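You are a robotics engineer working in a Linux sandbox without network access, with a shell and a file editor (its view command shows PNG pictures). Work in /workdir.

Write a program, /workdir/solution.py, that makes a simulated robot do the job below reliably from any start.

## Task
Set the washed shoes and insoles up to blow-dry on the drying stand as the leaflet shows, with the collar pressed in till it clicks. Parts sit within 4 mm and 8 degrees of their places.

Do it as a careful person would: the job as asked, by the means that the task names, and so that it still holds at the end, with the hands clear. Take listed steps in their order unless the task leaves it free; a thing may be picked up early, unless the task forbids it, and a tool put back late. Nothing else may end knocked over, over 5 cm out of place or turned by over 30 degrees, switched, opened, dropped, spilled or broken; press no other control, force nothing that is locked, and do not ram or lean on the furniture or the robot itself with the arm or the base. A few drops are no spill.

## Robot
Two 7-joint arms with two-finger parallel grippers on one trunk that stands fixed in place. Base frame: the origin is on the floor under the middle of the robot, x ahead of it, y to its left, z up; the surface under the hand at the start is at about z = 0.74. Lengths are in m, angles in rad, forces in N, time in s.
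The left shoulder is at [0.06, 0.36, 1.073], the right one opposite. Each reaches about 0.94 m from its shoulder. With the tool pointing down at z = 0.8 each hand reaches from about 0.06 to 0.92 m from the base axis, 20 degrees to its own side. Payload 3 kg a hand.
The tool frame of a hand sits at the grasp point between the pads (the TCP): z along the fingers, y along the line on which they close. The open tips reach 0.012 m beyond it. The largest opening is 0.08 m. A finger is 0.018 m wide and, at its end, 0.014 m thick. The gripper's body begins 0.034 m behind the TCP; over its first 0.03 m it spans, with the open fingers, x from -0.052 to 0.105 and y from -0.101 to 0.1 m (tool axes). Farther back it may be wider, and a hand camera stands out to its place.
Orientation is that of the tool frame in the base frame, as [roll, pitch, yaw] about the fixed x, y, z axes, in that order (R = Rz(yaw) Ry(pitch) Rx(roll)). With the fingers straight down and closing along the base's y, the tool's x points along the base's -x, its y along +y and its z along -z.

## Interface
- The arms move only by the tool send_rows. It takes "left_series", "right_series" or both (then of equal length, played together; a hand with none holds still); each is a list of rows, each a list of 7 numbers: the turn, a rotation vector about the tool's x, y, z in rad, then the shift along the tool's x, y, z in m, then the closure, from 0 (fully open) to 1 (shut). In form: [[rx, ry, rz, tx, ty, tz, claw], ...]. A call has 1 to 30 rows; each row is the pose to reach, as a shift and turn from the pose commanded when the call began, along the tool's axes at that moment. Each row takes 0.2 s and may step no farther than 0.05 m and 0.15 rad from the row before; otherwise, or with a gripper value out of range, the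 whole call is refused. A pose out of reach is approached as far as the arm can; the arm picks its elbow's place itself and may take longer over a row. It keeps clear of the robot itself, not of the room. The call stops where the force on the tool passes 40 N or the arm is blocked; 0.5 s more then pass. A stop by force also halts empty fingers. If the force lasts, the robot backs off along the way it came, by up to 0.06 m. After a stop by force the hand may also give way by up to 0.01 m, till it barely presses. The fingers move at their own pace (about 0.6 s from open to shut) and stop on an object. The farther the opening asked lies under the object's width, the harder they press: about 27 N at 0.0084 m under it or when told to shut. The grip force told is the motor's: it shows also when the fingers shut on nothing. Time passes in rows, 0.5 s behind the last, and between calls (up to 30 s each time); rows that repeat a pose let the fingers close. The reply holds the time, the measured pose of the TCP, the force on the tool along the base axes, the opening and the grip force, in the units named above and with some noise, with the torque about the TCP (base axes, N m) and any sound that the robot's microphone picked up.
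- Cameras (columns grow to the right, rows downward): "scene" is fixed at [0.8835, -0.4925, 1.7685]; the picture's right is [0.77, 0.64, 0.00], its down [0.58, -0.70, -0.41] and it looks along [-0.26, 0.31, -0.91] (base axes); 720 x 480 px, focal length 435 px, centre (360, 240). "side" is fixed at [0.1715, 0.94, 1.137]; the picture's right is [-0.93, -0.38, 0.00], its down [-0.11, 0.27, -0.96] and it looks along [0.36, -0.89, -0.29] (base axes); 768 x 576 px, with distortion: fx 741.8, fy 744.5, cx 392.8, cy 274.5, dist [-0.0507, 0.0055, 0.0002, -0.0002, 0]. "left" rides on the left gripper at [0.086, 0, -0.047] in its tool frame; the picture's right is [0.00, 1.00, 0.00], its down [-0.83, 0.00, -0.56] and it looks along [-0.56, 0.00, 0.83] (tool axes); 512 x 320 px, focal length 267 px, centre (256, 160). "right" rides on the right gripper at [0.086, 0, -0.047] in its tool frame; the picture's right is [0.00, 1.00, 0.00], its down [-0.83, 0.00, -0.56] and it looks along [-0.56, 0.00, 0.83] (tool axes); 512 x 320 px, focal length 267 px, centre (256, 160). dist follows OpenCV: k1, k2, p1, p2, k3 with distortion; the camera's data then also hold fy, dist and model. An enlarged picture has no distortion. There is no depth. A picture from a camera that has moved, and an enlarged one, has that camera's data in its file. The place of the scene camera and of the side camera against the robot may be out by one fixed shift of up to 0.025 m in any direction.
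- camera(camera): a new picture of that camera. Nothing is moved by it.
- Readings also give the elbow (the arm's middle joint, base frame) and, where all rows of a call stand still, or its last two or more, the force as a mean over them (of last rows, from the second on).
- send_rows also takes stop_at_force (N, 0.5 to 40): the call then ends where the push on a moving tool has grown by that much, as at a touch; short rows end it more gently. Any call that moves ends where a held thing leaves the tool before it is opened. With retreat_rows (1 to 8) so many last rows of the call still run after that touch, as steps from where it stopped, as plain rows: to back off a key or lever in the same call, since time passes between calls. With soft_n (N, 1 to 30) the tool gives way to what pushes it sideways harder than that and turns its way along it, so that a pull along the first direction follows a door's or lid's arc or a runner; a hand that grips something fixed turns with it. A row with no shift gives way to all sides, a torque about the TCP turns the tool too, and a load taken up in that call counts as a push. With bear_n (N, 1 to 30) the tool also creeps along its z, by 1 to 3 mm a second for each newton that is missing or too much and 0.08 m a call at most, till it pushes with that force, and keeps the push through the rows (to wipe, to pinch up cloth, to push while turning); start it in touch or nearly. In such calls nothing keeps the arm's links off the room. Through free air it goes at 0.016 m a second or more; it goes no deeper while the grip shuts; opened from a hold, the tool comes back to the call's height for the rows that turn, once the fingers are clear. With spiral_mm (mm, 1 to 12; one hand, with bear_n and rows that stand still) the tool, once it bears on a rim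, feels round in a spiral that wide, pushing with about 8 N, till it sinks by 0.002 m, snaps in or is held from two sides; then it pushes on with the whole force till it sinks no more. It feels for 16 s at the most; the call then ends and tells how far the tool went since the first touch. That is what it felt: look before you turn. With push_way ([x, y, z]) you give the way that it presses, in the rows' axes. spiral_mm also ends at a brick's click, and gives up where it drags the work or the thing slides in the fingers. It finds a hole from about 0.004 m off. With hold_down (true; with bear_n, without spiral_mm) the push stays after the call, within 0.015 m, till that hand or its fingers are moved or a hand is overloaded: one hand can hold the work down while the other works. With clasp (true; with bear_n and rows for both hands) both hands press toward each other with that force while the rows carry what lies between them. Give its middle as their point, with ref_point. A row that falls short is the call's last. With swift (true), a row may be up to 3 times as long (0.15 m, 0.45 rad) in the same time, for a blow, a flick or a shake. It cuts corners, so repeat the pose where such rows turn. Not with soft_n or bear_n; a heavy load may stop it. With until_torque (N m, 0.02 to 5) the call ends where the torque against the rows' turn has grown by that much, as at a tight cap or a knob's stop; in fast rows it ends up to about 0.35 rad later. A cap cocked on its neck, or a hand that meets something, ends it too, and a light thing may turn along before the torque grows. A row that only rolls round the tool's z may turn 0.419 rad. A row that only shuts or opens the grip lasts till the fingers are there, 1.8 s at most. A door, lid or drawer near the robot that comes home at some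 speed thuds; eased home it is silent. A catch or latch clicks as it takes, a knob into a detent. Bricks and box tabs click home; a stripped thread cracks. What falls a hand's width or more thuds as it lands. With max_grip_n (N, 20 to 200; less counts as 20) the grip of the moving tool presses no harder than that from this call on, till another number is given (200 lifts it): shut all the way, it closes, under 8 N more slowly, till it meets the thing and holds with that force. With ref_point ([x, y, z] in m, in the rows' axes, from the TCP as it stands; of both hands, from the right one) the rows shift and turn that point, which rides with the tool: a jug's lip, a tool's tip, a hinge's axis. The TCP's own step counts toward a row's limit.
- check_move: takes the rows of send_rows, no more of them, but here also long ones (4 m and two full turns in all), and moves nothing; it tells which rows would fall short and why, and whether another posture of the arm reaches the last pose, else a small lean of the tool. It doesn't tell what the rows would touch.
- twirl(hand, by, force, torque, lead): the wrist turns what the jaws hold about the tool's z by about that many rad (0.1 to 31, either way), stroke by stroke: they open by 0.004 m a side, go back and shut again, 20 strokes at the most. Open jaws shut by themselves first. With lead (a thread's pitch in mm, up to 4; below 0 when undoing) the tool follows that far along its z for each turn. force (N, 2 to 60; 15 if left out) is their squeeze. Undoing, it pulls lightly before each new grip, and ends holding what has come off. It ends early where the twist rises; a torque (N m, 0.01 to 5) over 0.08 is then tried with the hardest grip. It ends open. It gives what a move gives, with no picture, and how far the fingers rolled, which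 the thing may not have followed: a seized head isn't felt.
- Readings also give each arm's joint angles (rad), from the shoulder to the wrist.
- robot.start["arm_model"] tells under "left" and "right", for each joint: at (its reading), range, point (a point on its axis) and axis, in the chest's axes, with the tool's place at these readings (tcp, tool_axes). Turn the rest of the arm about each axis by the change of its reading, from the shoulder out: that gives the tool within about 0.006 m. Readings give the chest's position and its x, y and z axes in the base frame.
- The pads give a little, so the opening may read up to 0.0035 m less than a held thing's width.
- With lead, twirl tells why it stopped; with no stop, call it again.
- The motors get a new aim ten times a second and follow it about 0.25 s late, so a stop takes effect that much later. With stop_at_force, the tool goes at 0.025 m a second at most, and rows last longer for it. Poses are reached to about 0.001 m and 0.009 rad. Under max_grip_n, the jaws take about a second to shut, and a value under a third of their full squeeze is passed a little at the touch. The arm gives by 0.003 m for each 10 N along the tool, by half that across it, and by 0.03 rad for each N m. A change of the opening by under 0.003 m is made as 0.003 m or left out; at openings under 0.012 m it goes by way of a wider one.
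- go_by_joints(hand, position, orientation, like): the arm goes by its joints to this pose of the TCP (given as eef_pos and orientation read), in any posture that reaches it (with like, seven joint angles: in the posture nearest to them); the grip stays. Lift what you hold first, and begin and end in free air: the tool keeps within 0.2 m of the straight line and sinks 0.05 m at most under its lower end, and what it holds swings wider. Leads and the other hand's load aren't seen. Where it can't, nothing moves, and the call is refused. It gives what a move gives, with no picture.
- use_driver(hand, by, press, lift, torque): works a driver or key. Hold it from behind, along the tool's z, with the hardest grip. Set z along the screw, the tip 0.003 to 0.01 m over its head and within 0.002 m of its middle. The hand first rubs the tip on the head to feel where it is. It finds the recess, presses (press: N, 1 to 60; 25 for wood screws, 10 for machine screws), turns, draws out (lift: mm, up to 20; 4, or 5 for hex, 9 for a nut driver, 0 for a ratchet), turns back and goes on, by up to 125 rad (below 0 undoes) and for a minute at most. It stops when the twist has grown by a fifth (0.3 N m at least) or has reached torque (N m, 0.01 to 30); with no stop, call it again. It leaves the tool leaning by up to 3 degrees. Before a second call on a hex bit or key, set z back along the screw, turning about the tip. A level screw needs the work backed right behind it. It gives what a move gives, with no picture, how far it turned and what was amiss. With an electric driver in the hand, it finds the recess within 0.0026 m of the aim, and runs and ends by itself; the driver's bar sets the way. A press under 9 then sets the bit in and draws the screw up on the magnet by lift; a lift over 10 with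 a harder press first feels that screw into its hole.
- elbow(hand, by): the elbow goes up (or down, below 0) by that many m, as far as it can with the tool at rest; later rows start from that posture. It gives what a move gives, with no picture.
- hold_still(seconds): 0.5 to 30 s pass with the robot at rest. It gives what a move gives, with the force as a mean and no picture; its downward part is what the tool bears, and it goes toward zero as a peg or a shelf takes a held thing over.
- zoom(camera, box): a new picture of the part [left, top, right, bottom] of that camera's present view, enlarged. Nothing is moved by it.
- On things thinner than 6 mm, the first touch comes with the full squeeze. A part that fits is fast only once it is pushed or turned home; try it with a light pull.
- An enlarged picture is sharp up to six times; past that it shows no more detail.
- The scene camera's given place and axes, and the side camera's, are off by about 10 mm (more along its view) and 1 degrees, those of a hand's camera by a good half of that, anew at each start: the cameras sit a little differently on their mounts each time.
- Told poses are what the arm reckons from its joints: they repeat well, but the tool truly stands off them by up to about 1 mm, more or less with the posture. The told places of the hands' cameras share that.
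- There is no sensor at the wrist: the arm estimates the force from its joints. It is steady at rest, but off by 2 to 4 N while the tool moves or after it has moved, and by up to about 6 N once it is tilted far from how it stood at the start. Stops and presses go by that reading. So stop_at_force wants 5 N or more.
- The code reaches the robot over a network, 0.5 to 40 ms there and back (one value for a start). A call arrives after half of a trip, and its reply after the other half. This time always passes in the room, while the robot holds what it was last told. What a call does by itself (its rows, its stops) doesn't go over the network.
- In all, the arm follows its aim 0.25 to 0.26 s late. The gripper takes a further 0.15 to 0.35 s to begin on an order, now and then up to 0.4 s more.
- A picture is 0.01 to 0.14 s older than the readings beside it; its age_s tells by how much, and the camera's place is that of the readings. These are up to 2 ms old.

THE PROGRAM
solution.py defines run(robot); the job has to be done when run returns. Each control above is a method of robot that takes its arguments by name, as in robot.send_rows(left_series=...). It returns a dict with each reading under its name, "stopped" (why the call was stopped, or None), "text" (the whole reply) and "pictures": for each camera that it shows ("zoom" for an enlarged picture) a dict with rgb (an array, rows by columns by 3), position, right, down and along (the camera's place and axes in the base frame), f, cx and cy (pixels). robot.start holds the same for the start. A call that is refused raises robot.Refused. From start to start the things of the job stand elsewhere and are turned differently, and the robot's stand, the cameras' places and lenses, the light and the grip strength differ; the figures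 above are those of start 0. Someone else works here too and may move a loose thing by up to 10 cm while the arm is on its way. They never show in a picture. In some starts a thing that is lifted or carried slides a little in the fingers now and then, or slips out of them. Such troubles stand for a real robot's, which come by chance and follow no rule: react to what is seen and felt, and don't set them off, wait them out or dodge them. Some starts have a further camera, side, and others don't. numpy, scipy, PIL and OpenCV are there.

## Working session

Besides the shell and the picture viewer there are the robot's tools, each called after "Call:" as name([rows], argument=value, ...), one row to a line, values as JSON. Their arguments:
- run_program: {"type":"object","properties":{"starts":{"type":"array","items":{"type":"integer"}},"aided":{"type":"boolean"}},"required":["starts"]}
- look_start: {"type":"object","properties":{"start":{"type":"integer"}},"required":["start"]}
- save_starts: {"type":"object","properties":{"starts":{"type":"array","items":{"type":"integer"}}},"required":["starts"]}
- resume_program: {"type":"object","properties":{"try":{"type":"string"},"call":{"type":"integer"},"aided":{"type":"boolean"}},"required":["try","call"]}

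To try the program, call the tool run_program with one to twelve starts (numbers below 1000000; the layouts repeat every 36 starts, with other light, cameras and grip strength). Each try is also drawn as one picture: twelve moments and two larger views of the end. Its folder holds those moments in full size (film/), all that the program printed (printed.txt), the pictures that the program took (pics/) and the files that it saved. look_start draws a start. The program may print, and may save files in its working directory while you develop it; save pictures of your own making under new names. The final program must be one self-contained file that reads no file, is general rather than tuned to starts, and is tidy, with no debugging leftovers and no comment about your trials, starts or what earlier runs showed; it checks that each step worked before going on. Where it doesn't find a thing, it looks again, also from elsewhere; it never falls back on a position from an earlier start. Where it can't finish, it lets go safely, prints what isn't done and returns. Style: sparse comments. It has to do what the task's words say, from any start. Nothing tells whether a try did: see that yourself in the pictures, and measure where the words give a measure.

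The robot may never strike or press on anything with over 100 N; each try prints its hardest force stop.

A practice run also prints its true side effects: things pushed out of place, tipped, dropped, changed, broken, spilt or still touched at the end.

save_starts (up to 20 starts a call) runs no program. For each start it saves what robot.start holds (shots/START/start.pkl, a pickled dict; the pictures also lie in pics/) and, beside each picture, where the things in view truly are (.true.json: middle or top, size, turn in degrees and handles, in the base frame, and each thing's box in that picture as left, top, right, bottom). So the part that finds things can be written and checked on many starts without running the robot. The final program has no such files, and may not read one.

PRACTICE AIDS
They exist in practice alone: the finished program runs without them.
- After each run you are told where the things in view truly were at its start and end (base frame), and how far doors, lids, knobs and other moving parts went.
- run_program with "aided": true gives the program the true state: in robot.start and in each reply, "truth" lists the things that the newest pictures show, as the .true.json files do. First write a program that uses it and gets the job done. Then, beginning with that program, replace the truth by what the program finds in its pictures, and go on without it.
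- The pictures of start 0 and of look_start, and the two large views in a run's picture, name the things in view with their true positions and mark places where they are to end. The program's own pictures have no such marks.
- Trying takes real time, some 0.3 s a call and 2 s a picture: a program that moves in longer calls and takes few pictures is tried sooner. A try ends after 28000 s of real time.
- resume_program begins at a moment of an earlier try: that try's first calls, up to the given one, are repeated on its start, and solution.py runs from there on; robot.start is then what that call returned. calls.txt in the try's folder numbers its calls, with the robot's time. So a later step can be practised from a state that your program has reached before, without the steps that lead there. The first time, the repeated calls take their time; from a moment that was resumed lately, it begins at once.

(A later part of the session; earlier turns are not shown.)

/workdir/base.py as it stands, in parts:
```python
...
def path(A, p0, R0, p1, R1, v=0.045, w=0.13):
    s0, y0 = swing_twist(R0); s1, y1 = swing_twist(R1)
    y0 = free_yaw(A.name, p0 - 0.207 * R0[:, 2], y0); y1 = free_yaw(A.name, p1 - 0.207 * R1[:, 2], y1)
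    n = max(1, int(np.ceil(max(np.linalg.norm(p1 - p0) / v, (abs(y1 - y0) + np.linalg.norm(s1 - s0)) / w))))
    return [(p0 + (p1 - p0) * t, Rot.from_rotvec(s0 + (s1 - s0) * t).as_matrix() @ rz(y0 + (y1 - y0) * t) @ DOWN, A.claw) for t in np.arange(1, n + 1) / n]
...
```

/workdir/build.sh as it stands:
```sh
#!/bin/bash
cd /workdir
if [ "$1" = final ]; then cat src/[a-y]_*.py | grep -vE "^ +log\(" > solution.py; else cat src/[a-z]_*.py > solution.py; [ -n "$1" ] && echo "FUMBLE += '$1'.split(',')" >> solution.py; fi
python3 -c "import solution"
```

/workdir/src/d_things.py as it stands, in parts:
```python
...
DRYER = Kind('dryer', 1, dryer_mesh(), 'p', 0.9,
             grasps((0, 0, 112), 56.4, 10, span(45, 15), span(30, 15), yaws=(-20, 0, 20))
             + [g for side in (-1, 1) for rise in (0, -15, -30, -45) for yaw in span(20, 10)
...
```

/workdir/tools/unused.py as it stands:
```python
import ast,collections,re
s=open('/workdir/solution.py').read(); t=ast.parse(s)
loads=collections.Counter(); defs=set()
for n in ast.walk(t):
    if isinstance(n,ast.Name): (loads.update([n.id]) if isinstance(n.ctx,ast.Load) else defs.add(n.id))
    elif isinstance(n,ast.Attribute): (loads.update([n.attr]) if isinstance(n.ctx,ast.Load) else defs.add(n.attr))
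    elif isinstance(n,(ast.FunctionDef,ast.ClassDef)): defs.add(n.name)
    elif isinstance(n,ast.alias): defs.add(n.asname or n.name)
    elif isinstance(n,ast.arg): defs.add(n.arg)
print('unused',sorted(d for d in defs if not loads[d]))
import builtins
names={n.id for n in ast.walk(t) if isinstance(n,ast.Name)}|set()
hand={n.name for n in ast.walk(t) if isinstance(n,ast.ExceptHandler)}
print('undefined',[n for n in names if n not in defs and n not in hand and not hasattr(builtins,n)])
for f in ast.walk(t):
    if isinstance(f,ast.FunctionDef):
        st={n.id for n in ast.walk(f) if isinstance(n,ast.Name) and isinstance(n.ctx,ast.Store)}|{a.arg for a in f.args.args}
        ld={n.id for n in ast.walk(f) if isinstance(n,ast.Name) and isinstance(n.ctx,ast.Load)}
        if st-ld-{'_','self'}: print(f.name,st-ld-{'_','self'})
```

```bash
cd /workdir; grep -H "TAKE .* dryer" runs/05[2-9]*/log.txt runs/06*/log.txt | grep " 112\. " | sed 's/runs.//; s/.log.txt:[^]]*]//; s/opening.*//' | awk '{$1="";print}' | sed 's/left\|right//' | sort | uniq -c | sort -rn | head -20; grep -H "TRUTH off wooden" runs/0[4-6]*/log.txt | cut -c1-140 | tail -20
```

```text
     18  TAKE  dryer grasp [ 0. 0. 112. 0. 0. 160.]
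     10  TAKE  dryer grasp [ 0. 0. 112. 0. 0. 20.]
      4  TAKE  dryer grasp [ 0. 0. 112. 0. 0. -160.]
      3  TAKE  dryer grasp [ 0. 0. 112. 0. 0. -20.]
      3  TAKE  dryer grasp [ 0. 0. 112. 0. 0. -180.]
      2  TAKE  dryer grasp [ 0. 0. 112. 0. -15. 20.]
      2  TAKE  dryer grasp [ 0. 0. 112. -15. 0. 180.]
      2  TAKE  dryer grasp [ -3.2 -6.2 112. 117. 90. 0. ]
      1  TAKE  dryer grasp [ 0. 0. 112. 15.5 14.5 -156. ]
      1  TAKE  dryer grasp [ 0. 0. 112. 15. 0. 20.]
      1  TAKE  dryer grasp [ 0. 0. 112. 15. 0. -20.]
      1  TAKE  dryer grasp [ 0. 0. 112. 0. 0. 0.]
      1  TAKE  dryer grasp [ 0. 0. 112. -15. 0. 160.]
runs/042_start47/log.txt:[506 631s] TRUTH off wooden dryer holder 8.2 [ 856. -129.   18.] -88.0 0
runs/047_start83/log.txt:[543 646s] TRUTH off wooden dryer holder 10.4 [ 858. -130.   18.] -89.0 0
runs/066_start66/log.txt:[347 508s] TRUTH off wooden dryer holder 10.7 [ 706. -341.   18.] -87.0 0
```

```bash
cd /workdir; sed -i 's/span(45, 15), span(30, 15), yaws=(-20, 0, 20))/span(45, 15), span(30, 15), yaws=(-20, 0, 20), per=(15, 8))/' src/d_things.py; ./build.sh final; python3 tools/unused.py; awk 'length>120' solution.py; grep -nE "log\(|truth|DEV" solution.py | grep -v "np.log"; rm -rf bak/src14; cp -r src bak/src14; wc -l solution.py
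```

```text
unused ['_', 'run']
undefined []
2276 solution.py
```

Call:
run_program(starts=[210,213,216,217,218,219,220,221,222,223,224,225])

```text
start 210: the program ran to its end; ended at 4166 s after 2164 calls; force stops 4, the hardest at 44 N; side effects: none; picture: runs/067_start210/film.png
truly, at the start (base frame, m): drying stand middle [0.662, -0.09, 0.761], turned -93.0 degrees; washed green shoe middle [0.386, 0.125, 0.774], turned -154.0 degrees; washed insole middle [0.729, 0.241, 0.782], turned -85.0 degrees; pipe joiner middle [0.928, -0.293, 0.771], turned -167.0 degrees; air spout middle [0.505, -0.511, 0.768], turned 129.0 degrees; washed green shoe middle [0.637, 0.218, 0.774], turned -85.0 degrees; washed insole middle [0.769, 0.244, 0.782], turned -85.0 degrees; pipe joiner middle [0.442, -0.246, 0.771], turned -148.0 degrees; air spout middle [0.412, -0.144, 0.768], turned -1.0 degrees; scent cartridge middle [0.586, -0.357, 0.751], turned 10.0 degrees; travel hair dryer middle [0.718, -0.382, 0.817], turned -89.0 degrees; dryer collar middle [0.507, -0.344, 0.76], turned -177.0 degrees; wooden insole holder middle [0.751, 0.243, 0.76], turned -85.0 degrees; wooden dryer holder middle [0.717, -0.337, 0.758], turned -89.0 degrees; leaflet middle [0.93, -0.042, 0.873], turned -89.0 degrees
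truly, at the end (base frame, m): drying stand middle [0.662, -0.09, 0.761], turned -93.0 degrees; washed green shoe middle [0.709, -0.029, 0.786], turned -92.0 degrees; washed insole middle [0.561, -0.025, 0.784], turned -93.0 degrees; pipe joiner middle [0.615, -0.155, 0.789], turned -14.0 degrees; air spout middle [0.705, -0.12, 0.822], turned -93.0 degrees; washed green shoe middle [0.62, -0.028, 0.786], turned -94.0 degrees; washed insole middle [0.765, -0.034, 0.784], turned -93.0 degrees; pipe joiner middle [0.703, -0.159, 0.789], turned -149.0 degrees; air spout middle [0.618, -0.116, 0.822], turned -94.0 degrees; scent cartridge middle [0.656, -0.221, 0.769], turned 87.0 degrees; travel hair dryer middle [0.457, 0.065, 0.763], turned 101.0 degrees; dryer collar middle [0.525, 0.035, 0.767], turned 101.0 degrees; wooden dryer holder middle [0.717, -0.337, 0.758], turned -89.0 degrees
Not in place: collar, dryer

start 213: the program ran to its end; ended at 1093 s after 822 calls; force stops 0; side effects: none; picture: runs/067_start213/film.png
truly, at the start (base frame, m): drying stand middle [0.634, 0.011, 0.761], turned -97.0 degrees; washed green shoe middle [0.337, 0.288, 0.774], turned 60.0 degrees; washed insole middle [0.687, 0.315, 0.782], turned -88.0 degrees; pipe joiner middle [0.602, -0.353, 0.771], turned -27.0 degrees; air spout middle [0.579, -0.254, 0.768], turned 127.0 degrees; washed green shoe middle [0.552, 0.332, 0.774], turned 72.0 degrees; washed insole middle [0.727, 0.316, 0.782], turned -88.0 degrees; pipe joiner middle [0.439, -0.216, 0.771], turned -176.0 degrees; air spout middle [0.615, -0.447, 0.768], turned -93.0 degrees; scent cartridge middle [0.399, -0.141, 0.751], turned 59.0 degrees; travel hair dryer middle [0.792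, -0.409, 0.761], turned 67.0 degrees; dryer collar middle [0.491, -0.424, 0.76], turned -63.0 degrees; wooden dryer holder middle [0.738, -0.24, 0.758], turned -90.0 degrees; wooden insole holder middle [0.709, 0.315, 0.76], turned -88.0 degrees; leaflet middle [0.909, 0.053, 0.873], turned -95.0 degrees
truly, at the end (base frame, m): drying stand middle [0.634, 0.011, 0.761], turned -97.0 degrees; washed green shoe middle [0.596, 0.075, 0.786], turned -96.0 degrees; washed insole middle [0.745, 0.06, 0.784], turned -97.0 degrees; pipe joiner middle [0.583, -0.05, 0.789], turned -19.0 degrees; air spout middle [0.588, -0.011, 0.822], turned -97.0 degrees; washed green shoe middle [0.685, 0.066, 0.786], turned -97.0 degrees; washed insole middle [0.539, 0.084, 0.784], turned -97.0 degrees; pipe joiner middle [0.671, -0.061, 0.789], turned -175.0 degrees; air spout middle [0.676, -0.021, 0.822], turned -98.0 degrees; scent cartridge middle [0.618, -0.12, 0.769], turned 83.0 degrees; travel hair dryer middle [0.613, -0.164, 0.855], turned -97.0 degrees; dryer collar middle [0.619, -0.12, 0.794], turned -34.0 degrees
Not in place: spout

start 216: the program ran to its end; ended at 751 s after 535 calls; force stops 0; side effects: none; picture: runs/067_start216/film.png
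truly, at the start (base frame, m): drying stand middle [0.454, 0.006, 0.761], turned 167.0 degrees; washed green shoe middle [0.485, 0.389, 0.774], turned 102.0 degrees; washed insole middle [0.673, 0.359, 0.782], turned -83.0 degrees; pipe joiner middle [0.561, -0.199, 0.771], turned 19.0 degrees; air spout middle [0.573, -0.433, 0.768], turned -80.0 degrees; washed green shoe middle [0.514, 0.221, 0.774], turned 5.0 degrees; washed insole middle [0.712, 0.363, 0.782], turned -83.0 degrees; pipe joiner middle [0.362, -0.224, 0.771], turned -17.0 degrees; air spout middle [0.717, -0.106, 0.768], turned -76.0 degrees; scent cartridge middle [0.513, -0.264, 0.751], turned -13.0 degrees; travel hair dryer middle [0.813, -0.38, 0.761], turned 40.0 degrees; dryer collar middle [0.733, -0.447, 0.76], turned 90.0 degrees; wooden dryer holder middle [0.738, -0.24, 0.758], turned -90.0 degrees; wooden insole holder middle [0.694, 0.361, 0.76], turned -83.0 degrees; leaflet middle [0.894, 0.036, 0.873], turned -88.0 degrees
truly, at the end (base frame, m): drying stand middle [0.454, 0.006, 0.761], turned 167.0 degrees; washed green shoe middle [0.502, -0.05, 0.786], turned 167.0 degrees; washed insole middle [0.491, -0.108, 0.784], turned 167.0 degrees; pipe joiner middle [0.398, 0.064, 0.789], turned 61.0 degrees; air spout middle [0.417, -0.03, 0.822], turned 167.0 degrees; washed green shoe middle [0.523, 0.036, 0.786], turned 168.0 degrees; washed insole middle [0.536, 0.094, 0.784], turned 167.0 degrees; pipe joiner middle [0.379, -0.021, 0.789], turned 32.0 degrees; air spout middle [0.437, 0.056, 0.822], turned 168.0 degrees; scent cartridge middle [0.326, 0.035, 0.769], turned 168.0 degrees; travel hair dryer middle [0.282, 0.046, 0.855], turned 167.0 degrees; dryer collar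 middle [0.326, 0.036, 0.794], turned 129.0 degrees
All parts are in place.

start 217: the program ran to its end; ended at 986 s after 700 calls; force stops 0; side effects: none; picture: runs/067_start217/film.png
truly, at the start (base frame, m): drying stand middle [0.676, -0.044, 0.761], turned -94.0 degrees; washed green shoe middle [0.443, 0.276, 0.774], turned 86.0 degrees; washed insole middle [0.764, 0.294, 0.782], turned -93.0 degrees; pipe joiner middle [0.627, -0.291, 0.771], turned 7.0 degrees; air spout middle [0.588, -0.534, 0.768], turned -28.0 degrees; washed green shoe middle [0.639, 0.277, 0.774], turned -63.0 degrees; washed insole middle [0.804, 0.291, 0.782], turned -93.0 degrees; pipe joiner middle [0.45, -0.31, 0.771], turned 118.0 degrees; air spout middle [0.467, -0.065, 0.768], turned 178.0 degrees; scent cartridge middle [0.538, -0.296, 0.751], turned 53.0 degrees; travel hair dryer middle [0.765, -0.454, 0.761], turned 96.0 degrees; dryer collar middle [0.591, -0.429, 0.76], turned -85.0 degrees; wooden dryer holder middle [0.738, -0.29, 0.758], turned -90.0 degrees; wooden insole holder middle [0.785, 0.293, 0.76], turned -93.0 degrees
truly, at the end (base frame, m): drying stand middle [0.677, -0.044, 0.761], turned -94.0 degrees; washed green shoe middle [0.636, 0.018, 0.786], turned -93.0 degrees; washed insole middle [0.577, 0.021, 0.784], turned -94.0 degrees; pipe joiner middle [0.629, -0.108, 0.789], turned 30.0 degrees; air spout middle [0.632, -0.069, 0.822], turned -95.0 degrees; washed green shoe middle [0.724, 0.012, 0.786], turned -93.0 degrees; washed insole middle [0.781, 0.012, 0.784], turned -94.0 degrees; pipe joiner middle [0.716, -0.113, 0.789], turned 142.0 degrees; air spout middle [0.719, -0.074, 0.822], turned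 -94.0 degrees; scent cartridge middle [0.669, -0.175, 0.769], turned 86.0 degrees; travel hair dryer middle [0.663, -0.22, 0.855], turned -96.0 degrees; dryer collar middle [0.668, -0.175, 0.794], turned -48.0 degrees
All parts are in place.

start 218: the program ran to its end; ended at 726 s after 543 calls; force stops 0; side effects: none; picture: runs/067_start218/film.png
truly, at the start (base frame, m): drying stand middle [0.727, -0.035, 0.761], turned -91.0 degrees; washed green shoe middle [0.507, 0.276, 0.774], turned -135.0 degrees; washed insole middle [0.816, 0.253, 0.782], turned -89.0 degrees; pipe joiner middle [0.454, -0.32, 0.771], turned -40.0 degrees; air spout middle [0.638, -0.35, 0.768], turned 144.0 degrees; washed green shoe middle [0.697, 0.286, 0.774], turned -69.0 degrees; washed insole middle [0.856, 0.254, 0.782], turned -89.0 degrees; pipe joiner middle [0.542, 0.038, 0.771], turned 123.0 degrees; air spout middle [0.887, -0.465, 0.768], turned 172.0 degrees; scent cartridge middle [0.638, -0.456, 0.751], turned -72.0 degrees; travel hair dryer middle [0.847, -0.333, 0.817], turned -82.0 degrees; dryer collar middle [0.516, -0.164, 0.76], turned -56.0 degrees; wooden dryer holder middle [0.841, -0.288, 0.758], turned -82.0 degrees; wooden insole holder middle [0.838, 0.254, 0.76], turned -89.0 degrees; leaflet middle [1.005, 0.092, 0.873], turned -87.0 degrees
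truly, at the end (base frame, m): drying stand middle [0.727, -0.035, 0.761], turned -91.0 degrees; washed green shoe middle [0.684, 0.025, 0.786], turned -91.0 degrees; washed insole middle [0.828, 0.024, 0.784], turned -91.0 degrees; pipe joiner middle [0.683, -0.101, 0.789], turned -13.0 degrees; air spout middle [0.771, -0.063, 0.822], turned -90.0 degrees; washed green shoe middle [0.773, 0.024, 0.786], turned -91.0 degrees; washed insole middle [0.624, 0.027, 0.784], turned -91.0 degrees; pipe joiner middle [0.771, -0.102, 0.789], turned 100.0 degrees; air spout middle [0.683, -0.062, 0.822], turned -90.0 degrees; scent cartridge middle [0.726, -0.167, 0.769], turned -91.0 degrees; travel hair dryer middle [0.725, -0.211, 0.855], turned -90.0 degrees; dryer collar middle [0.726, -0.167, 0.794], turned -45.0 degrees
All parts are in place.

start 219: the program ran to its end; ended at 887 s after 689 calls; force stops 0; side effects: none; picture: runs/067_start219/film.png
truly, at the start (base frame, m): drying stand middle [0.628, 0.055, 0.761], turned -89.0 degrees; washed green shoe middle [0.454, 0.346, 0.774], turned -42.0 degrees; washed insole middle [0.716, 0.365, 0.782], turned -90.0 degrees; pipe joiner middle [0.576, -0.216, 0.771], turned -150.0 degrees; air spout middle [0.387, -0.192, 0.768], turned 3.0 degrees; washed green shoe middle [0.624, 0.352, 0.774], turned -85.0 degrees; washed insole middle [0.756, 0.365, 0.782], turned -90.0 degrees; pipe joiner middle [0.499, -0.254, 0.771], turned 63.0 degrees; air spout middle [0.664, -0.268, 0.768], turned 93.0 degrees; scent cartridge middle [0.364, -0.265, 0.751], turned -36.0 degrees; travel hair dryer middle [0.762, -0.275, 0.817], turned -116.0 degrees; dryer collar middle [0.427, 0.084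, 0.76], turned 47.0 degrees; wooden dryer holder middle [0.782, -0.235, 0.758], turned -116.0 degrees; wooden insole holder middle [0.738, 0.365, 0.76], turned -90.0 degrees
truly, at the end (base frame, m): drying stand middle [0.628, 0.055, 0.761], turned -89.0 degrees; washed green shoe middle [0.671, 0.114, 0.786], turned -88.0 degrees; washed insole middle [0.523, 0.113, 0.784], turned -89.0 degrees; pipe joiner middle [0.586, -0.014, 0.789], turned -134.0 degrees; air spout middle [0.674, 0.028, 0.822], turned -90.0 degrees; washed green shoe middle [0.584, 0.114, 0.786], turned -88.0 degrees; washed insole middle [0.731, 0.118, 0.784], turned -89.0 degrees; pipe joiner middle [0.674, -0.011, 0.789], turned 86.0 degrees; air spout middle [0.585, 0.026, 0.822], turned -89.0 degrees; scent cartridge middle [0.63, -0.076, 0.769], turned -89.0 degrees; travel hair dryer middle [0.633, -0.122, 0.855], turned -89.0 degrees; dryer collar middle [0.631, -0.077, 0.794], turned -6.0 degrees
All parts are in place.

start 220: the program ran to its end; ended at 737 s after 545 calls; force stops 0; side effects: none; picture: runs/067_start220/film.png
truly, at the start (base frame, m): drying stand middle [0.749, -0.039, 0.761], turned -81.0 degrees; washed green shoe middle [0.601, 0.28, 0.774], turned 116.0 degrees; washed insole middle [0.822, 0.296, 0.782], turned -91.0 degrees; pipe joiner middle [0.551, -0.071, 0.771], turned -138.0 degrees; air spout middle [0.654, -0.336, 0.768], turned -71.0 degrees; washed green shoe middle [0.75, 0.288, 0.774], turned -84.0 degrees; washed insole middle [0.862, 0.295, 0.782], turned -91.0 degrees; pipe joiner middle [0.55, -0.387, 0.771], turned 38.0 degrees; air spout middle [0.736, -0.327, 0.768], turned -112.0 degrees; scent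 cartridge middle [0.436, -0.193, 0.751], turned 66.0 degrees; travel hair dryer middle [0.903, -0.373, 0.761], turned 73.0 degrees; dryer collar middle [0.755, -0.499, 0.76], turned -135.0 degrees; wooden dryer holder middle [0.838, -0.29, 0.758], turned -90.0 degrees; wooden insole holder middle [0.843, 0.296, 0.76], turned -91.0 degrees
truly, at the end (base frame, m): drying stand middle [0.749, -0.039, 0.761], turned -81.0 degrees; washed green shoe middle [0.697, 0.014, 0.786], turned -81.0 degrees; washed insole middle [0.839, 0.035, 0.784], turned -81.0 degrees; pipe joiner middle [0.717, -0.113, 0.789], turned -148.0 degrees; air spout middle [0.797, -0.06, 0.822], turned -80.0 degrees; washed green shoe middle [0.783, 0.026, 0.786], turned -81.0 degrees; washed insole middle [0.637, 0.003, 0.784], turned -81.0 degrees; pipe joiner middle [0.803, -0.099, 0.789], turned 56.0 degrees; air spout middle [0.711, -0.074, 0.822], turned -81.0 degrees; scent cartridge middle [0.77, -0.17, 0.769], turned 99.0 degrees; travel hair dryer middle [0.776, -0.214, 0.855], turned -82.0 degrees; dryer collar middle [0.77, -0.17, 0.794], turned -81.0 degrees
All parts are in place.

start 221: the program ran to its end; ended at 966 s after 780 calls; force stops 0; side effects: none; picture: runs/067_start221/film.png
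truly, at the start (base frame, m): drying stand middle [0.733, 0.126, 0.761], turned -89.0 degrees; washed green shoe middle [0.466, 0.356, 0.774], turned 3.0 degrees; washed insole middle [0.827, 0.415, 0.782], turned -88.0 degrees; pipe joiner middle [0.643, -0.151, 0.771], turned 50.0 degrees; air spout middle [0.783, -0.276, 0.768], turned 114.0 degrees; washed green shoe middle [0.718, 0.459, 0.774], turned -95.0 degrees; washed insole middle [0.867, 0.416, 0.782], turned -88.0 degrees; pipe joiner middle [0.648, -0.268, 0.771], turned -163.0 degrees; air spout middle [0.749, -0.113, 0.768], turned -89.0 degrees; scent cartridge middle [0.572, -0.117, 0.751], turned -109.0 degrees; travel hair dryer middle [0.975, -0.281, 0.762], turned -34.0 degrees; dryer collar middle [0.566, -0.322, 0.76], turned -137.0 degrees; wooden dryer holder middle [0.838, -0.14, 0.758], turned -90.0 degrees; wooden insole holder middle [0.848, 0.416, 0.76], turned -88.0 degrees
truly, at the end (base frame, m): drying stand middle [0.733, 0.126, 0.761], turned -89.0 degrees; washed green shoe middle [0.776, 0.186, 0.786], turned -89.0 degrees; washed insole middle [0.833, 0.188, 0.784], turned -89.0 degrees; pipe joiner middle [0.779, 0.059, 0.789], turned 57.0 degrees; air spout middle [0.69, 0.097, 0.822], turned -90.0 degrees; washed green shoe middle [0.689, 0.184, 0.786], turned -90.0 degrees; washed insole middle [0.629, 0.183, 0.784], turned -89.0 degrees; pipe joiner middle [0.691, 0.058, 0.789], turned -138.0 degrees; air spout middle [0.778, 0.099, 0.822], turned -90.0 degrees; scent cartridge middle [0.736, -0.007, 0.769], turned -89.0 degrees; travel hair dryer middle [0.735, -0.051, 0.855], turned -90.0 degrees; dryer collar middle [0.735, -0.006, 0.794], turned -113.0 degrees
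All parts are in place.

start 222: the program ran to its end; ended at 1008 s after 787 calls; force stops 0; side effects: none; picture: runs/067_start222/film.png
truly, at the start (base frame, m): drying stand middle [0.788, 0.129, 0.761], turned -90.0 degrees; washed green shoe middle [0.615, 0.445, 0.774], turned 117.0 degrees; washed insole middle [0.844, 0.432, 0.782], turned -93.0 degrees; pipe joiner middle [0.701, -0.4, 0.771], turned -39.0 degrees; air spout middle [0.629, -0.154, 0.768], turned 37.0 degrees; washed green shoe middle [0.755, 0.418, 0.774], turned -97.0 degrees; washed insole middle [0.884, 0.43, 0.782], turned -93.0 degrees; pipe joiner middle [0.498, -0.044, 0.771], turned -168.0 degrees; air spout middle [0.789, -0.318, 0.768], turned -76.0 degrees; scent cartridge middle [0.588, -0.27, 0.751], turned 68.0 degrees; travel hair dryer middle [0.774, -0.105, 0.762], turned 14.0 degrees; dryer collar middle [0.705, -0.27, 0.76], turned -88.0 degrees; wooden dryer holder middle [0.816, -0.136, 0.758], turned -86.0 degrees; wooden insole holder middle [0.866, 0.431, 0.76], turned -93.0 degrees
truly, at the end (base frame, m): drying stand middle [0.788, 0.129, 0.761], turned -90.0 degrees; washed green shoe middle [0.744, 0.187, 0.786], turned -90.0 degrees; washed insole middle [0.888, 0.19, 0.784], turned -90.0 degrees; pipe joiner middle [0.744, 0.062, 0.789], turned -32.0 degrees; air spout middle [0.833, 0.101, 0.822], turned -92.0 degrees; washed green shoe middle [0.833, 0.189, 0.786], turned -90.0 degrees; washed insole middle [0.684, 0.188, 0.784], turned -90.0 degrees; pipe joiner middle [0.831, 0.061, 0.789], turned -101.0 degrees; air spout middle [0.745, 0.101, 0.822], turned -92.0 degrees; scent cartridge middle [0.788, -0.003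, 0.769], turned 90.0 degrees; travel hair dryer middle [0.787, -0.048, 0.855], turned -91.0 degrees; dryer collar middle [0.787, -0.003, 0.794], turned -64.0 degrees
All parts are in place.

start 223: the program ran to its end; ended at 1003 s after 705 calls; force stops 0; side effects: none; picture: runs/067_start223/film.png
truly, at the start (base frame, m): drying stand middle [0.753, 0.018, 0.761], turned -91.0 degrees; washed green shoe middle [0.477, 0.273, 0.774], turned 11.0 degrees; washed insole middle [0.869, 0.342, 0.782], turned -85.0 degrees; pipe joiner middle [0.691, -0.467, 0.771], turned 16.0 degrees; air spout middle [0.7, -0.256, 0.768], turned -118.0 degrees; washed green shoe middle [0.674, 0.375, 0.774], turned 54.0 degrees; washed insole middle [0.908, 0.345, 0.782], turned -85.0 degrees; pipe joiner middle [0.56, -0.288, 0.771], turned 100.0 degrees; air spout middle [0.702, -0.346, 0.768], turned -177.0 degrees; scent cartridge middle [0.853, -0.436, 0.751], turned 152.0 degrees; travel hair dryer middle [0.842, -0.311, 0.761], turned 37.0 degrees; dryer collar middle [0.461, -0.159, 0.76], turned -56.0 degrees; wooden dryer holder middle [0.839, -0.239, 0.758], turned -90.0 degrees
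truly, at the end (base frame, m): drying stand middle [0.753, 0.018, 0.761], turned -91.0 degrees; washed green shoe middle [0.798, 0.077, 0.786], turned -91.0 degrees; washed insole middle [0.854, 0.077, 0.784], turned -91.0 degrees; pipe joiner middle [0.77, -0.015, 0.784], turned 66.0 degrees; air spout middle [0.51, -0.136, 0.768], turned -120.0 degrees; washed green shoe middle [0.71, 0.079, 0.786], turned -91.0 degrees; washed insole middle [0.65, 0.08, 0.784], turned -91.0 degrees; pipe joiner middle [0.708, -0.048, 0.789], turned 122.0 degrees; air spout middle [0.707, -0.008, 0.822], turned -90.0 degrees; travel hair dryer middle [0.748, -0.158, 0.855], turned -92.0 degrees; dryer collar middle [0.75, -0.114, 0.794], turned -55.0 degrees
Cannot go on: the joiner cannot be found
Not in place: joiner, spout

start 224: the program ran to its end; ended at 858 s after 655 calls; force stops 0; side effects: none; picture: runs/067_start224/film.png
truly, at the start (base frame, m): drying stand middle [0.554, 0.13, 0.761], turned -179.0 degrees; washed green shoe middle [0.357, 0.423, 0.774], turned 146.0 degrees; washed insole middle [0.73, 0.396, 0.782], turned -86.0 degrees; pipe joiner middle [0.509, -0.111, 0.771], turned 98.0 degrees; air spout middle [0.451, -0.227, 0.768], turned -11.0 degrees; washed green shoe middle [0.642, 0.391, 0.774], turned -92.0 degrees; washed insole middle [0.77, 0.399, 0.782], turned -86.0 degrees; pipe joiner middle [0.403, -0.12, 0.771], turned 88.0 degrees; air spout middle [0.588, -0.103, 0.768], turned -55.0 degrees; scent cartridge middle [0.56, -0.239, 0.751], turned -124.0 degrees; travel hair dryer middle [0.731, -0.196, 0.817], turned -102.0 degrees; dryer collar middle [0.673, -0.371, 0.76], turned -40.0 degrees;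 wooden dryer holder middle [0.74, -0.152, 0.758], turned -102.0 degrees; wooden insole holder middle [0.751, 0.397, 0.76], turned -86.0 degrees
truly, at the end (base frame, m): drying stand middle [0.554, 0.13, 0.761], turned -179.0 degrees; washed green shoe middle [0.612, 0.174, 0.786], turned -179.0 degrees; washed insole middle [0.613, 0.235, 0.784], turned -179.0 degrees; pipe joiner middle [0.488, 0.085, 0.789], turned 126.0 degrees; air spout middle [0.525, 0.173, 0.822], turned -179.0 degrees; washed green shoe middle [0.615, 0.087, 0.786], turned -179.0 degrees; washed insole middle [0.619, 0.028, 0.784], turned -179.0 degrees; pipe joiner middle [0.486, 0.173, 0.789], turned 131.0 degrees; air spout middle [0.528, 0.086, 0.822], turned -179.0 degrees; scent cartridge middle [0.423, 0.126, 0.769], turned 1.0 degrees; travel hair dryer middle [0.378, 0.127, 0.855], turned -179.0 degrees; dryer collar middle [0.422, 0.127, 0.794], turned 12.0 degrees
All parts are in place.

start 225: the program ran to its end; ended at 1884 s after 1204 calls; force stops 1, the hardest at 46 N; side effects: none; picture: runs/067_start225/film.png
truly, at the start (base frame, m): drying stand middle [0.623, 0.01, 0.761], turned -90.0 degrees; washed green shoe middle [0.513, 0.317, 0.774], turned -99.0 degrees; washed insole middle [0.72, 0.304, 0.782], turned -90.0 degrees; pipe joiner middle [0.744, -0.432, 0.771], turned 26.0 degrees; air spout middle [0.644, -0.254, 0.768], turned 92.0 degrees; washed green shoe middle [0.854, 0.365, 0.774], turned 97.0 degrees; washed insole middle [0.76, 0.303, 0.782], turned -90.0 degrees; pipe joiner middle [0.466, 0.051, 0.771], turned -46.0 degrees; air spout middle [0.434, -0.227, 0.768], turned -82.0 degrees; scent cartridge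 middle [0.59, -0.424, 0.751], turned 175.0 degrees; travel hair dryer middle [0.733, -0.319, 0.783], turned 127.0 degrees; dryer collar middle [0.518, -0.322, 0.76], turned 58.0 degrees; wooden insole holder middle [0.742, 0.304, 0.76], turned -90.0 degrees; leaflet middle [0.916, 0.015, 0.873], turned -87.0 degrees; wooden dryer holder middle [0.747, -0.249, 0.758], turned -90.0 degrees
truly, at the end (base frame, m): drying stand middle [0.621, 0.01, 0.761], turned -89.0 degrees; washed green shoe middle [0.665, 0.07, 0.786], turned -89.0 degrees; washed insole middle [0.517, 0.07, 0.784], turned -89.0 degrees; pipe joiner middle [0.666, -0.056, 0.789], turned 57.0 degrees; air spout middle [0.666, -0.017, 0.822], turned -90.0 degrees; washed green shoe middle [0.577, 0.069, 0.786], turned -89.0 degrees; washed insole middle [0.724, 0.072, 0.784], turned -89.0 degrees; pipe joiner middle [0.578, -0.057, 0.789], turned -78.0 degrees; air spout middle [0.578, -0.018, 0.822], turned -90.0 degrees; scent cartridge middle [0.623, -0.122, 0.769], turned -89.0 degrees; travel hair dryer middle [0.625, -0.166, 0.855], turned -86.0 degrees; dryer collar middle [0.623, -0.122, 0.794], turned 5.0 degrees
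All parts are in place.
```

```bash
cd /workdir; ls runs/067_start223 runs/067_start223/film; ls runs/067_start223/pics | tail -3; head -5 runs/067_start223/calls.txt; grep -iE "stop|force|thud|pop" runs/067_start210/calls.txt | head -5
```

```text
runs/067_start223:
calls.txt
film
film.png
pics
printed.txt
solution.py

runs/067_start223/film:
00_0s.png
01_35s.png
02_79s.png
03_119s.png
04_168s.png
05_234s.png
06_322s.png
07_445s.png
08_612s.png
09_721s.png
10_874s.png
11_1003s.png
750_right.png
755_right.json
755_right.png
1 1.2 s send_rows
2 2.3 s send_rows
3 3.4 s send_rows
4 4.3 s go_by_joints
5 5.4 s send_rows
```

View /workdir/runs/067_start223/film.png

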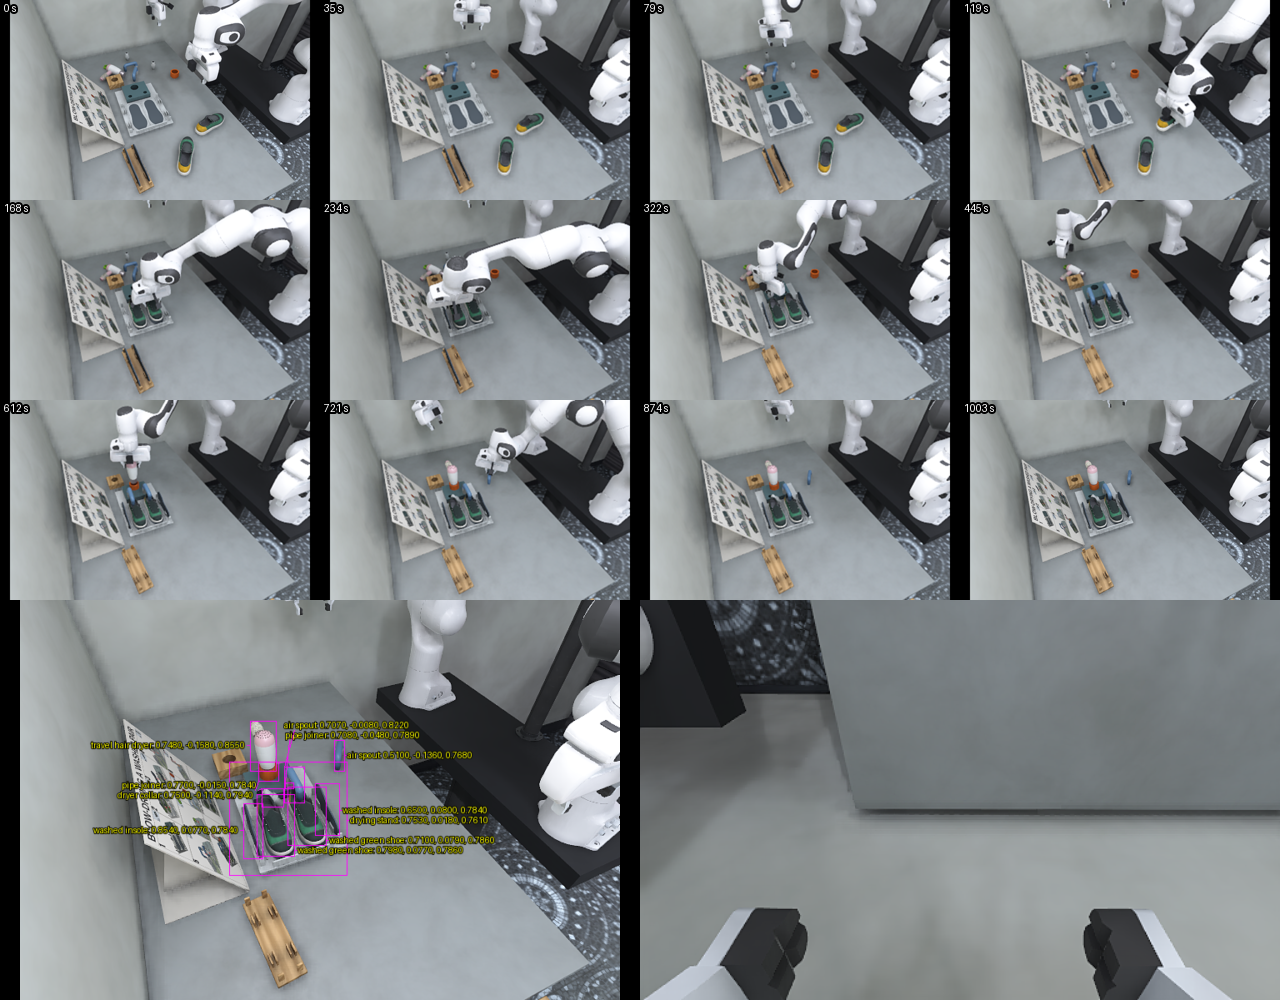

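```bash
cd /workdir; ./build.sh; cat > tmp/m.py <<'E'
import sys,glob,cv2,numpy as np,os
run=sys.argv[1]; a,b=int(sys.argv[2]),int(sys.argv[3]); step=int(sys.argv[4]) if len(sys.argv)>4 else 1
fs=[f for f in sorted(glob.glob(f'/workdir/runs/{run}/pics/*.png'),key=lambda f:int(os.path.basename(f).split('_')[0])) if a<=int(os.path.basename(f).split('_')[0])<=b][::step][:20]
ims=[]
for f in fs:
    im=cv2.convertScaleAbs(cv2.resize(cv2.imread(f),(384,240)),alpha=1.3); cv2.putText(im,os.path.basename(f)[:-4],(5,20),0,0.6,(0,0,255),2); ims.append(im)
while len(ims)%4: ims.append(0*ims[0])
cv2.imwrite('/workdir/tmp/h1.png',np.vstack([np.hstack(ims[k:k+4]) for k in range(0,len(ims),4)]))
E
ls runs/067_start210/pics/*.png | xargs -n1 basename | sort -n | tr '\n' ' ' | sed 's/.png//g; s/_right/r/g; s/_left/l/g; s/_zoom/z/g' | head -c 2500; ls runs/067_start210/film
```

```text
000l 000r 000_scene 000_side 016l 019l 023l 027l 033r 038r 041r 044r 049r 053r 057r 065l 070l 074l 083l 085l 091l 096l 097l 103l 104l 113l 114l 116l 118l 120l 122l 130l 135l 136l 145l 146l 148l 150l 158l 161l 162l 171l 172l 175l 177l 185l 190l 191l 196l 197l 206l 207l 211l 213l 220l 225l 226l 230z 235l 236l 237z 247l 248l 249z 253l 255l 263l 267l 268l 275z 280l 281l 282z 292l 293l 294z 301z 303z 309z 314r 315z 320r 321z 332r 333z 338z 340r 346z 352z 354r 360z 366z 368r 375r 380r 385r 403z 408z 416l 417z 430l 433l 436l 440l 443l 447l 452l 455l 459l 467z 469z 476z 482z 487z 492z 500z 501z 507z 509z 516z 519r 520z 526r 527z 537r 538z 543z 545z 552r 559r 560r 565r 566r 572r 577r 578z 586z 588l 596l 601l 602l 607l 608l 618l 619z 626z 628z 635z 639r 640z 645r 646z 655r 656z 658z 660z 667z 671r 672z 677r 678z 684z 687r 688z 691z 694z 695z 701r 702z 703z 711r 713r 727r 730z 735r 736z 743z 746r 747z 750z 758l 761l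 765l 773r 776z 781r 782z 791r 792r 793z 802r 806r 809r 817l 819l 821l 828l 832l 833l 841l 842l 848z 850l 857l 859l 860l 869l 870z 872z 874l 881l 884l 885l 894l 895z 905z 907r 914r 918r 919r 924r 925r 931r 936r 937r 940r 943r 946r 952r 956r 959r 963r 966r 969r 972r 975r 978r 986z 988l 996l 1000l 1001l 1010l 1011z 1019z 1021z 1028z 1035z 1040z 1046z 1049z 1050z 1058z 1063z 1064z 1073z 1076z 1077z 1092l 1095l 1098l 1102l 1105l 1108l 1110l 1113l 1117l 1127z 1129z 1136r 1138r 1139r 1148r 1149z 1152z 1154z 1158r 1161r 1164r 1168r 1171r 1173r 1179r 1182r 1186r 1192z 1197r 1200r 1202r 1206r 1209r 1211r 1217r 1220r 1223r 1228z 1230z 1241z 1247l 1250l 1253l 1257l 1260l 1263l 1265l 1268l 1272l 1282z 1284z 1288r 1292r 1294r 1298r 1301r 1303r 1310r 1313r 1316r 1323z 1328r 1331r 1333r 1337r 1340r 1342r 1349r 1352r 1355r 1363z 1369l 1372l 1375l 1380l 1383l 1386l 1388l 1391l 1395l 1408r 1411r 1413r 1417r 1420r 1422r 1428r 1432r 1436r 1440z 1442z 1446z 1451r 1454r 1456r 1459r 1462r 1464r 1471r 1474r 1479r 1484z 1489r 1493r 1495r 1499r 1502r 1504r 1511r 1514r 1517r 1521z 1523z 1527r 1530r 1533r 1537r 1540r 1543r 1550r 1553r 1556r 1567z 1575l 1578l 1581l 1585l 1588l 1591l 1593l 1596l 1600l 1607l 1610l 1613l 1615l 1618l 1622l 1627l 1630l 1634l 1643r 1645r 1652r 1656r 1657r 1662z 1670r 1671r 1672z 1681z 1686r 1689r 1691r 1695r 1698r 1700r 1707r 1710r 1713r 1722z 1730l 1733l 1736l 1740l 1743l 1746l 1748l 1751l 1756l 1766z 1768z 1773r 1776r 1779r 1784r 1787r 1790r 1796r 1799r 1803r 1808z 1813r 1816r 1819r 1825r 1828r 1831r 1837r 1840r 1844r 1863l 1865l 1868l 1871l 1873l 1876l 100_0s.png
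01_82s.png
02_208s.png
03_414s.png
04_719s.png
05_987s.png
06_1508s.png
07_2092s.png
08_2572s.png
09_3009s.png
10_3714s.png
11_4166s.png
```

Call:
run_program(starts=[210,223,225,213], aided=true)

```text
start 210: the program ran to its end; ended at 760 s after 581 calls; force stops 0; side effects: none; picture: runs/068_start210/film.png
truly, at the start (base frame, m): drying stand middle [0.662, -0.09, 0.761], turned -93.0 degrees; washed green shoe middle [0.386, 0.125, 0.774], turned -154.0 degrees; washed insole middle [0.729, 0.241, 0.782], turned -85.0 degrees; pipe joiner middle [0.928, -0.293, 0.771], turned -167.0 degrees; air spout middle [0.505, -0.511, 0.768], turned 129.0 degrees; washed green shoe middle [0.637, 0.218, 0.774], turned -85.0 degrees; washed insole middle [0.769, 0.244, 0.782], turned -85.0 degrees; pipe joiner middle [0.442, -0.246, 0.771], turned -148.0 degrees; air spout middle [0.412, -0.144, 0.768], turned -1.0 degrees; scent cartridge middle [0.586, -0.357, 0.751], turned 10.0 degrees; travel hair dryer middle [0.718, -0.382, 0.817], turned -89.0 degrees; dryer collar middle [0.507, -0.344, 0.76], turned -177.0 degrees; wooden insole holder middle [0.751, 0.243, 0.76], turned -85.0 degrees; wooden dryer holder middle [0.717, -0.337, 0.758], turned -89.0 degrees; leaflet middle [0.93, -0.042, 0.873], turned -89.0 degrees
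truly, at the end (base frame, m): drying stand middle [0.662, -0.09, 0.761], turned -93.0 degrees; washed green shoe middle [0.708, -0.033, 0.786], turned -94.0 degrees; washed insole middle [0.561, -0.028, 0.784], turned -93.0 degrees; pipe joiner middle [0.615, -0.155, 0.789], turned -172.0 degrees; air spout middle [0.706, -0.12, 0.822], turned -94.0 degrees; washed green shoe middle [0.62, -0.028, 0.786], turned -93.0 degrees; washed insole middle [0.765, -0.034, 0.784], turned -92.0 degrees; pipe joiner middle [0.703, -0.159, 0.789], turned -149.0 degrees; air spout middle [0.616, -0.116, 0.822], turned -92.0 degrees; scent cartridge middle [0.656, -0.222, 0.769], turned 87.0 degrees; travel hair dryer middle [0.655, -0.266, 0.856], turned -92.0 degrees; dryer collar middle [0.656, -0.222, 0.794], turned -153.0 degrees; wooden dryer holder middle [0.717, -0.337, 0.758], turned -89.0 degrees
All parts are in place.
sho 1.0/0/0 sho 0.6/-1/0 ins 3.0/0/5 ins 1.9/1/3 joi 1.3/0/3 joi 1.3/0/3 spo 3.7/1/4 spo 4.1/-1/4 car 0.4/0/0 col 0.3/0/0 dry 1.8/1/1
real 425 robot 760 calls 580 q3 0.90

start 223: the program ran to its end; ended at 1040 s after 741 calls; force stops 0; side effects: none; picture: runs/068_start223/film.png
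truly, at the start (base frame, m): drying stand middle [0.753, 0.018, 0.761], turned -91.0 degrees; washed green shoe middle [0.477, 0.273, 0.774], turned 11.0 degrees; washed insole middle [0.869, 0.342, 0.782], turned -85.0 degrees; pipe joiner middle [0.691, -0.467, 0.771], turned 16.0 degrees; air spout middle [0.7, -0.256, 0.768], turned -118.0 degrees; washed green shoe middle [0.674, 0.375, 0.774], turned 54.0 degrees; washed insole middle [0.908, 0.345, 0.782], turned -85.0 degrees; pipe joiner middle [0.56, -0.288, 0.771], turned 100.0 degrees; air spout middle [0.702, -0.346, 0.768], turned -177.0 degrees; scent cartridge middle [0.853, -0.436, 0.751], turned 152.0 degrees; travel hair dryer middle [0.842, -0.311, 0.761], turned 37.0 degrees; dryer collar middle [0.461, -0.159, 0.76], turned -56.0 degrees; wooden dryer holder middle [0.839, -0.239, 0.758], turned -90.0 degrees
truly, at the end (base frame, m): drying stand middle [0.753, 0.018, 0.761], turned -91.0 degrees; washed green shoe middle [0.799, 0.077, 0.786], turned -91.0 degrees; washed insole middle [0.854, 0.077, 0.784], turned -91.0 degrees; pipe joiner middle [0.79, -0.047, 0.806], turned 11.0 degrees; air spout middle [0.51, -0.135, 0.768], turned -120.0 degrees; washed green shoe middle [0.711, 0.08, 0.786], turned -92.0 degrees; washed insole middle [0.65, 0.079, 0.784], turned -91.0 degrees; pipe joiner middle [0.708, -0.048, 0.789], turned 120.0 degrees; air spout middle [0.707, -0.009, 0.822], turned -90.0 degrees; travel hair dryer middle [0.749, -0.158, 0.855], turned -91.0 degrees; dryer collar middle [0.75, -0.114, 0.794], turned -51.0 degrees
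Cannot go on: the joiner cannot be found
Not in place: joiner, spout, spout
sho 1.5/-1/0 sho 1.1/0/0 ins 2.8/0/5 ins 2.7/0/5 joi 1.1/0/2 joi 18.1/0/13 spo 3.5/1/4 spo 89.1/1/4 car 0.8/0/0 col 0.5/0/0 dry 2.0/0/2
real 577 robot 1040 calls 740 q3 0.81

start 225: the program ran to its end; ended at 880 s after 664 calls; force stops 0; side effects: none; picture: runs/068_start225/film.png
truly, at the start (base frame, m): drying stand middle [0.623, 0.01, 0.761], turned -90.0 degrees; washed green shoe middle [0.513, 0.317, 0.774], turned -99.0 degrees; washed insole middle [0.72, 0.304, 0.782], turned -90.0 degrees; pipe joiner middle [0.744, -0.432, 0.771], turned 26.0 degrees; air spout middle [0.644, -0.254, 0.768], turned 92.0 degrees; washed green shoe middle [0.854, 0.365, 0.774], turned 97.0 degrees; washed insole middle [0.76, 0.303, 0.782], turned -90.0 degrees; pipe joiner middle [0.466, 0.051, 0.771], turned -46.0 degrees; air spout middle [0.434, -0.227, 0.768], turned -82.0 degrees; scent cartridge middle [0.59, -0.424, 0.751], turned 175.0 degrees; travel hair dryer middle [0.733, -0.319, 0.783], turned 127.0 degrees; dryer collar middle [0.518, -0.322, 0.76], turned 58.0 degrees; wooden insole holder middle [0.742, 0.304, 0.76], turned -90.0 degrees; leaflet middle [0.916, 0.015, 0.873], turned -87.0 degrees; wooden dryer holder middle [0.747, -0.249, 0.758], turned -90.0 degrees
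truly, at the end (base frame, m): drying stand middle [0.623, 0.01, 0.761], turned -90.0 degrees; washed green shoe middle [0.666, 0.07, 0.786], turned -90.0 degrees; washed insole middle [0.52, 0.07, 0.784], turned -90.0 degrees; pipe joiner middle [0.667, -0.057, 0.789], turned 67.0 degrees; air spout middle [0.58, -0.017, 0.822], turned -91.0 degrees; washed green shoe middle [0.579, 0.069, 0.786], turned -89.0 degrees; washed insole middle [0.727, 0.072, 0.784], turned -90.0 degrees; pipe joiner middle [0.579, -0.057, 0.789], turned -78.0 degrees; air spout middle [0.667, -0.018, 0.822], turned -90.0 degrees; scent cartridge middle [0.623, -0.123, 0.769], turned -90.0 degrees; travel hair dryer middle [0.624, -0.166, 0.855], turned -90.0 degrees; dryer collar middle [0.623, -0.122, 0.794], turned 78.0 degrees
All parts are in place.
sho 1.0/1/0 sho 0.8/0/0 ins 1.0/0/3 ins 2.4/0/5 joi 0.8/0/3 joi 0.7/0/2 spo 4.3/-1/4 spo 3.3/0/4 car 1.3/0/0 col 0.4/0/0 dry 2.2/0/2
real 491 robot 880 calls 663 q3 0.74

start 213: the program ran to its end; ended at 937 s after 721 calls; force stops 0; side effects: none; picture: runs/068_start213/film.png
truly, at the start (base frame, m): drying stand middle [0.634, 0.011, 0.761], turned -97.0 degrees; washed green shoe middle [0.337, 0.288, 0.774], turned 60.0 degrees; washed insole middle [0.687, 0.315, 0.782], turned -88.0 degrees; pipe joiner middle [0.602, -0.353, 0.771], turned -27.0 degrees; air spout middle [0.579, -0.254, 0.768], turned 127.0 degrees; washed green shoe middle [0.552, 0.332, 0.774], turned 72.0 degrees; washed insole middle [0.727, 0.316, 0.782], turned -88.0 degrees; pipe joiner middle [0.439, -0.216, 0.771], turned -176.0 degrees; air spout middle [0.615, -0.447, 0.768], turned -93.0 degrees; scent cartridge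 middle [0.399, -0.141, 0.751], turned 59.0 degrees; travel hair dryer middle [0.792, -0.409, 0.761], turned 67.0 degrees; dryer collar middle [0.491, -0.424, 0.76], turned -63.0 degrees; wooden dryer holder middle [0.738, -0.24, 0.758], turned -90.0 degrees; wooden insole holder middle [0.709, 0.315, 0.76], turned -88.0 degrees; leaflet middle [0.909, 0.053, 0.873], turned -95.0 degrees
truly, at the end (base frame, m): drying stand middle [0.634, 0.011, 0.761], turned -97.0 degrees; washed green shoe middle [0.598, 0.075, 0.786], turned -97.0 degrees; washed insole middle [0.538, 0.082, 0.784], turned -97.0 degrees; pipe joiner middle [0.583, -0.05, 0.789], turned 4.0 degrees; air spout middle [0.587, -0.011, 0.822], turned -95.0 degrees; washed green shoe middle [0.685, 0.065, 0.786], turned -97.0 degrees; washed insole middle [0.742, 0.059, 0.784], turned -97.0 degrees; pipe joiner middle [0.671, -0.061, 0.789], turned -176.0 degrees; air spout middle [0.675, -0.021, 0.822], turned -97.0 degrees; scent cartridge middle [0.618, -0.12, 0.769], turned 83.0 degrees; travel hair dryer middle [0.613, -0.164, 0.855], turned -98.0 degrees; dryer collar middle [0.619, -0.12, 0.794], turned -36.0 degrees
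All parts are in place.
sho 1.1/0/0 sho 0.6/0/0 ins 2.1/0/5 ins 1.1/0/3 joi 1.3/0/3 joi 1.4/0/3 spo 3.8/2/4 spo 4.1/0/4 car 0.5/0/0 col 0.6/0/0 dry 2.1/-1/3
real 512 robot 937 calls 720 q3 0.76
```

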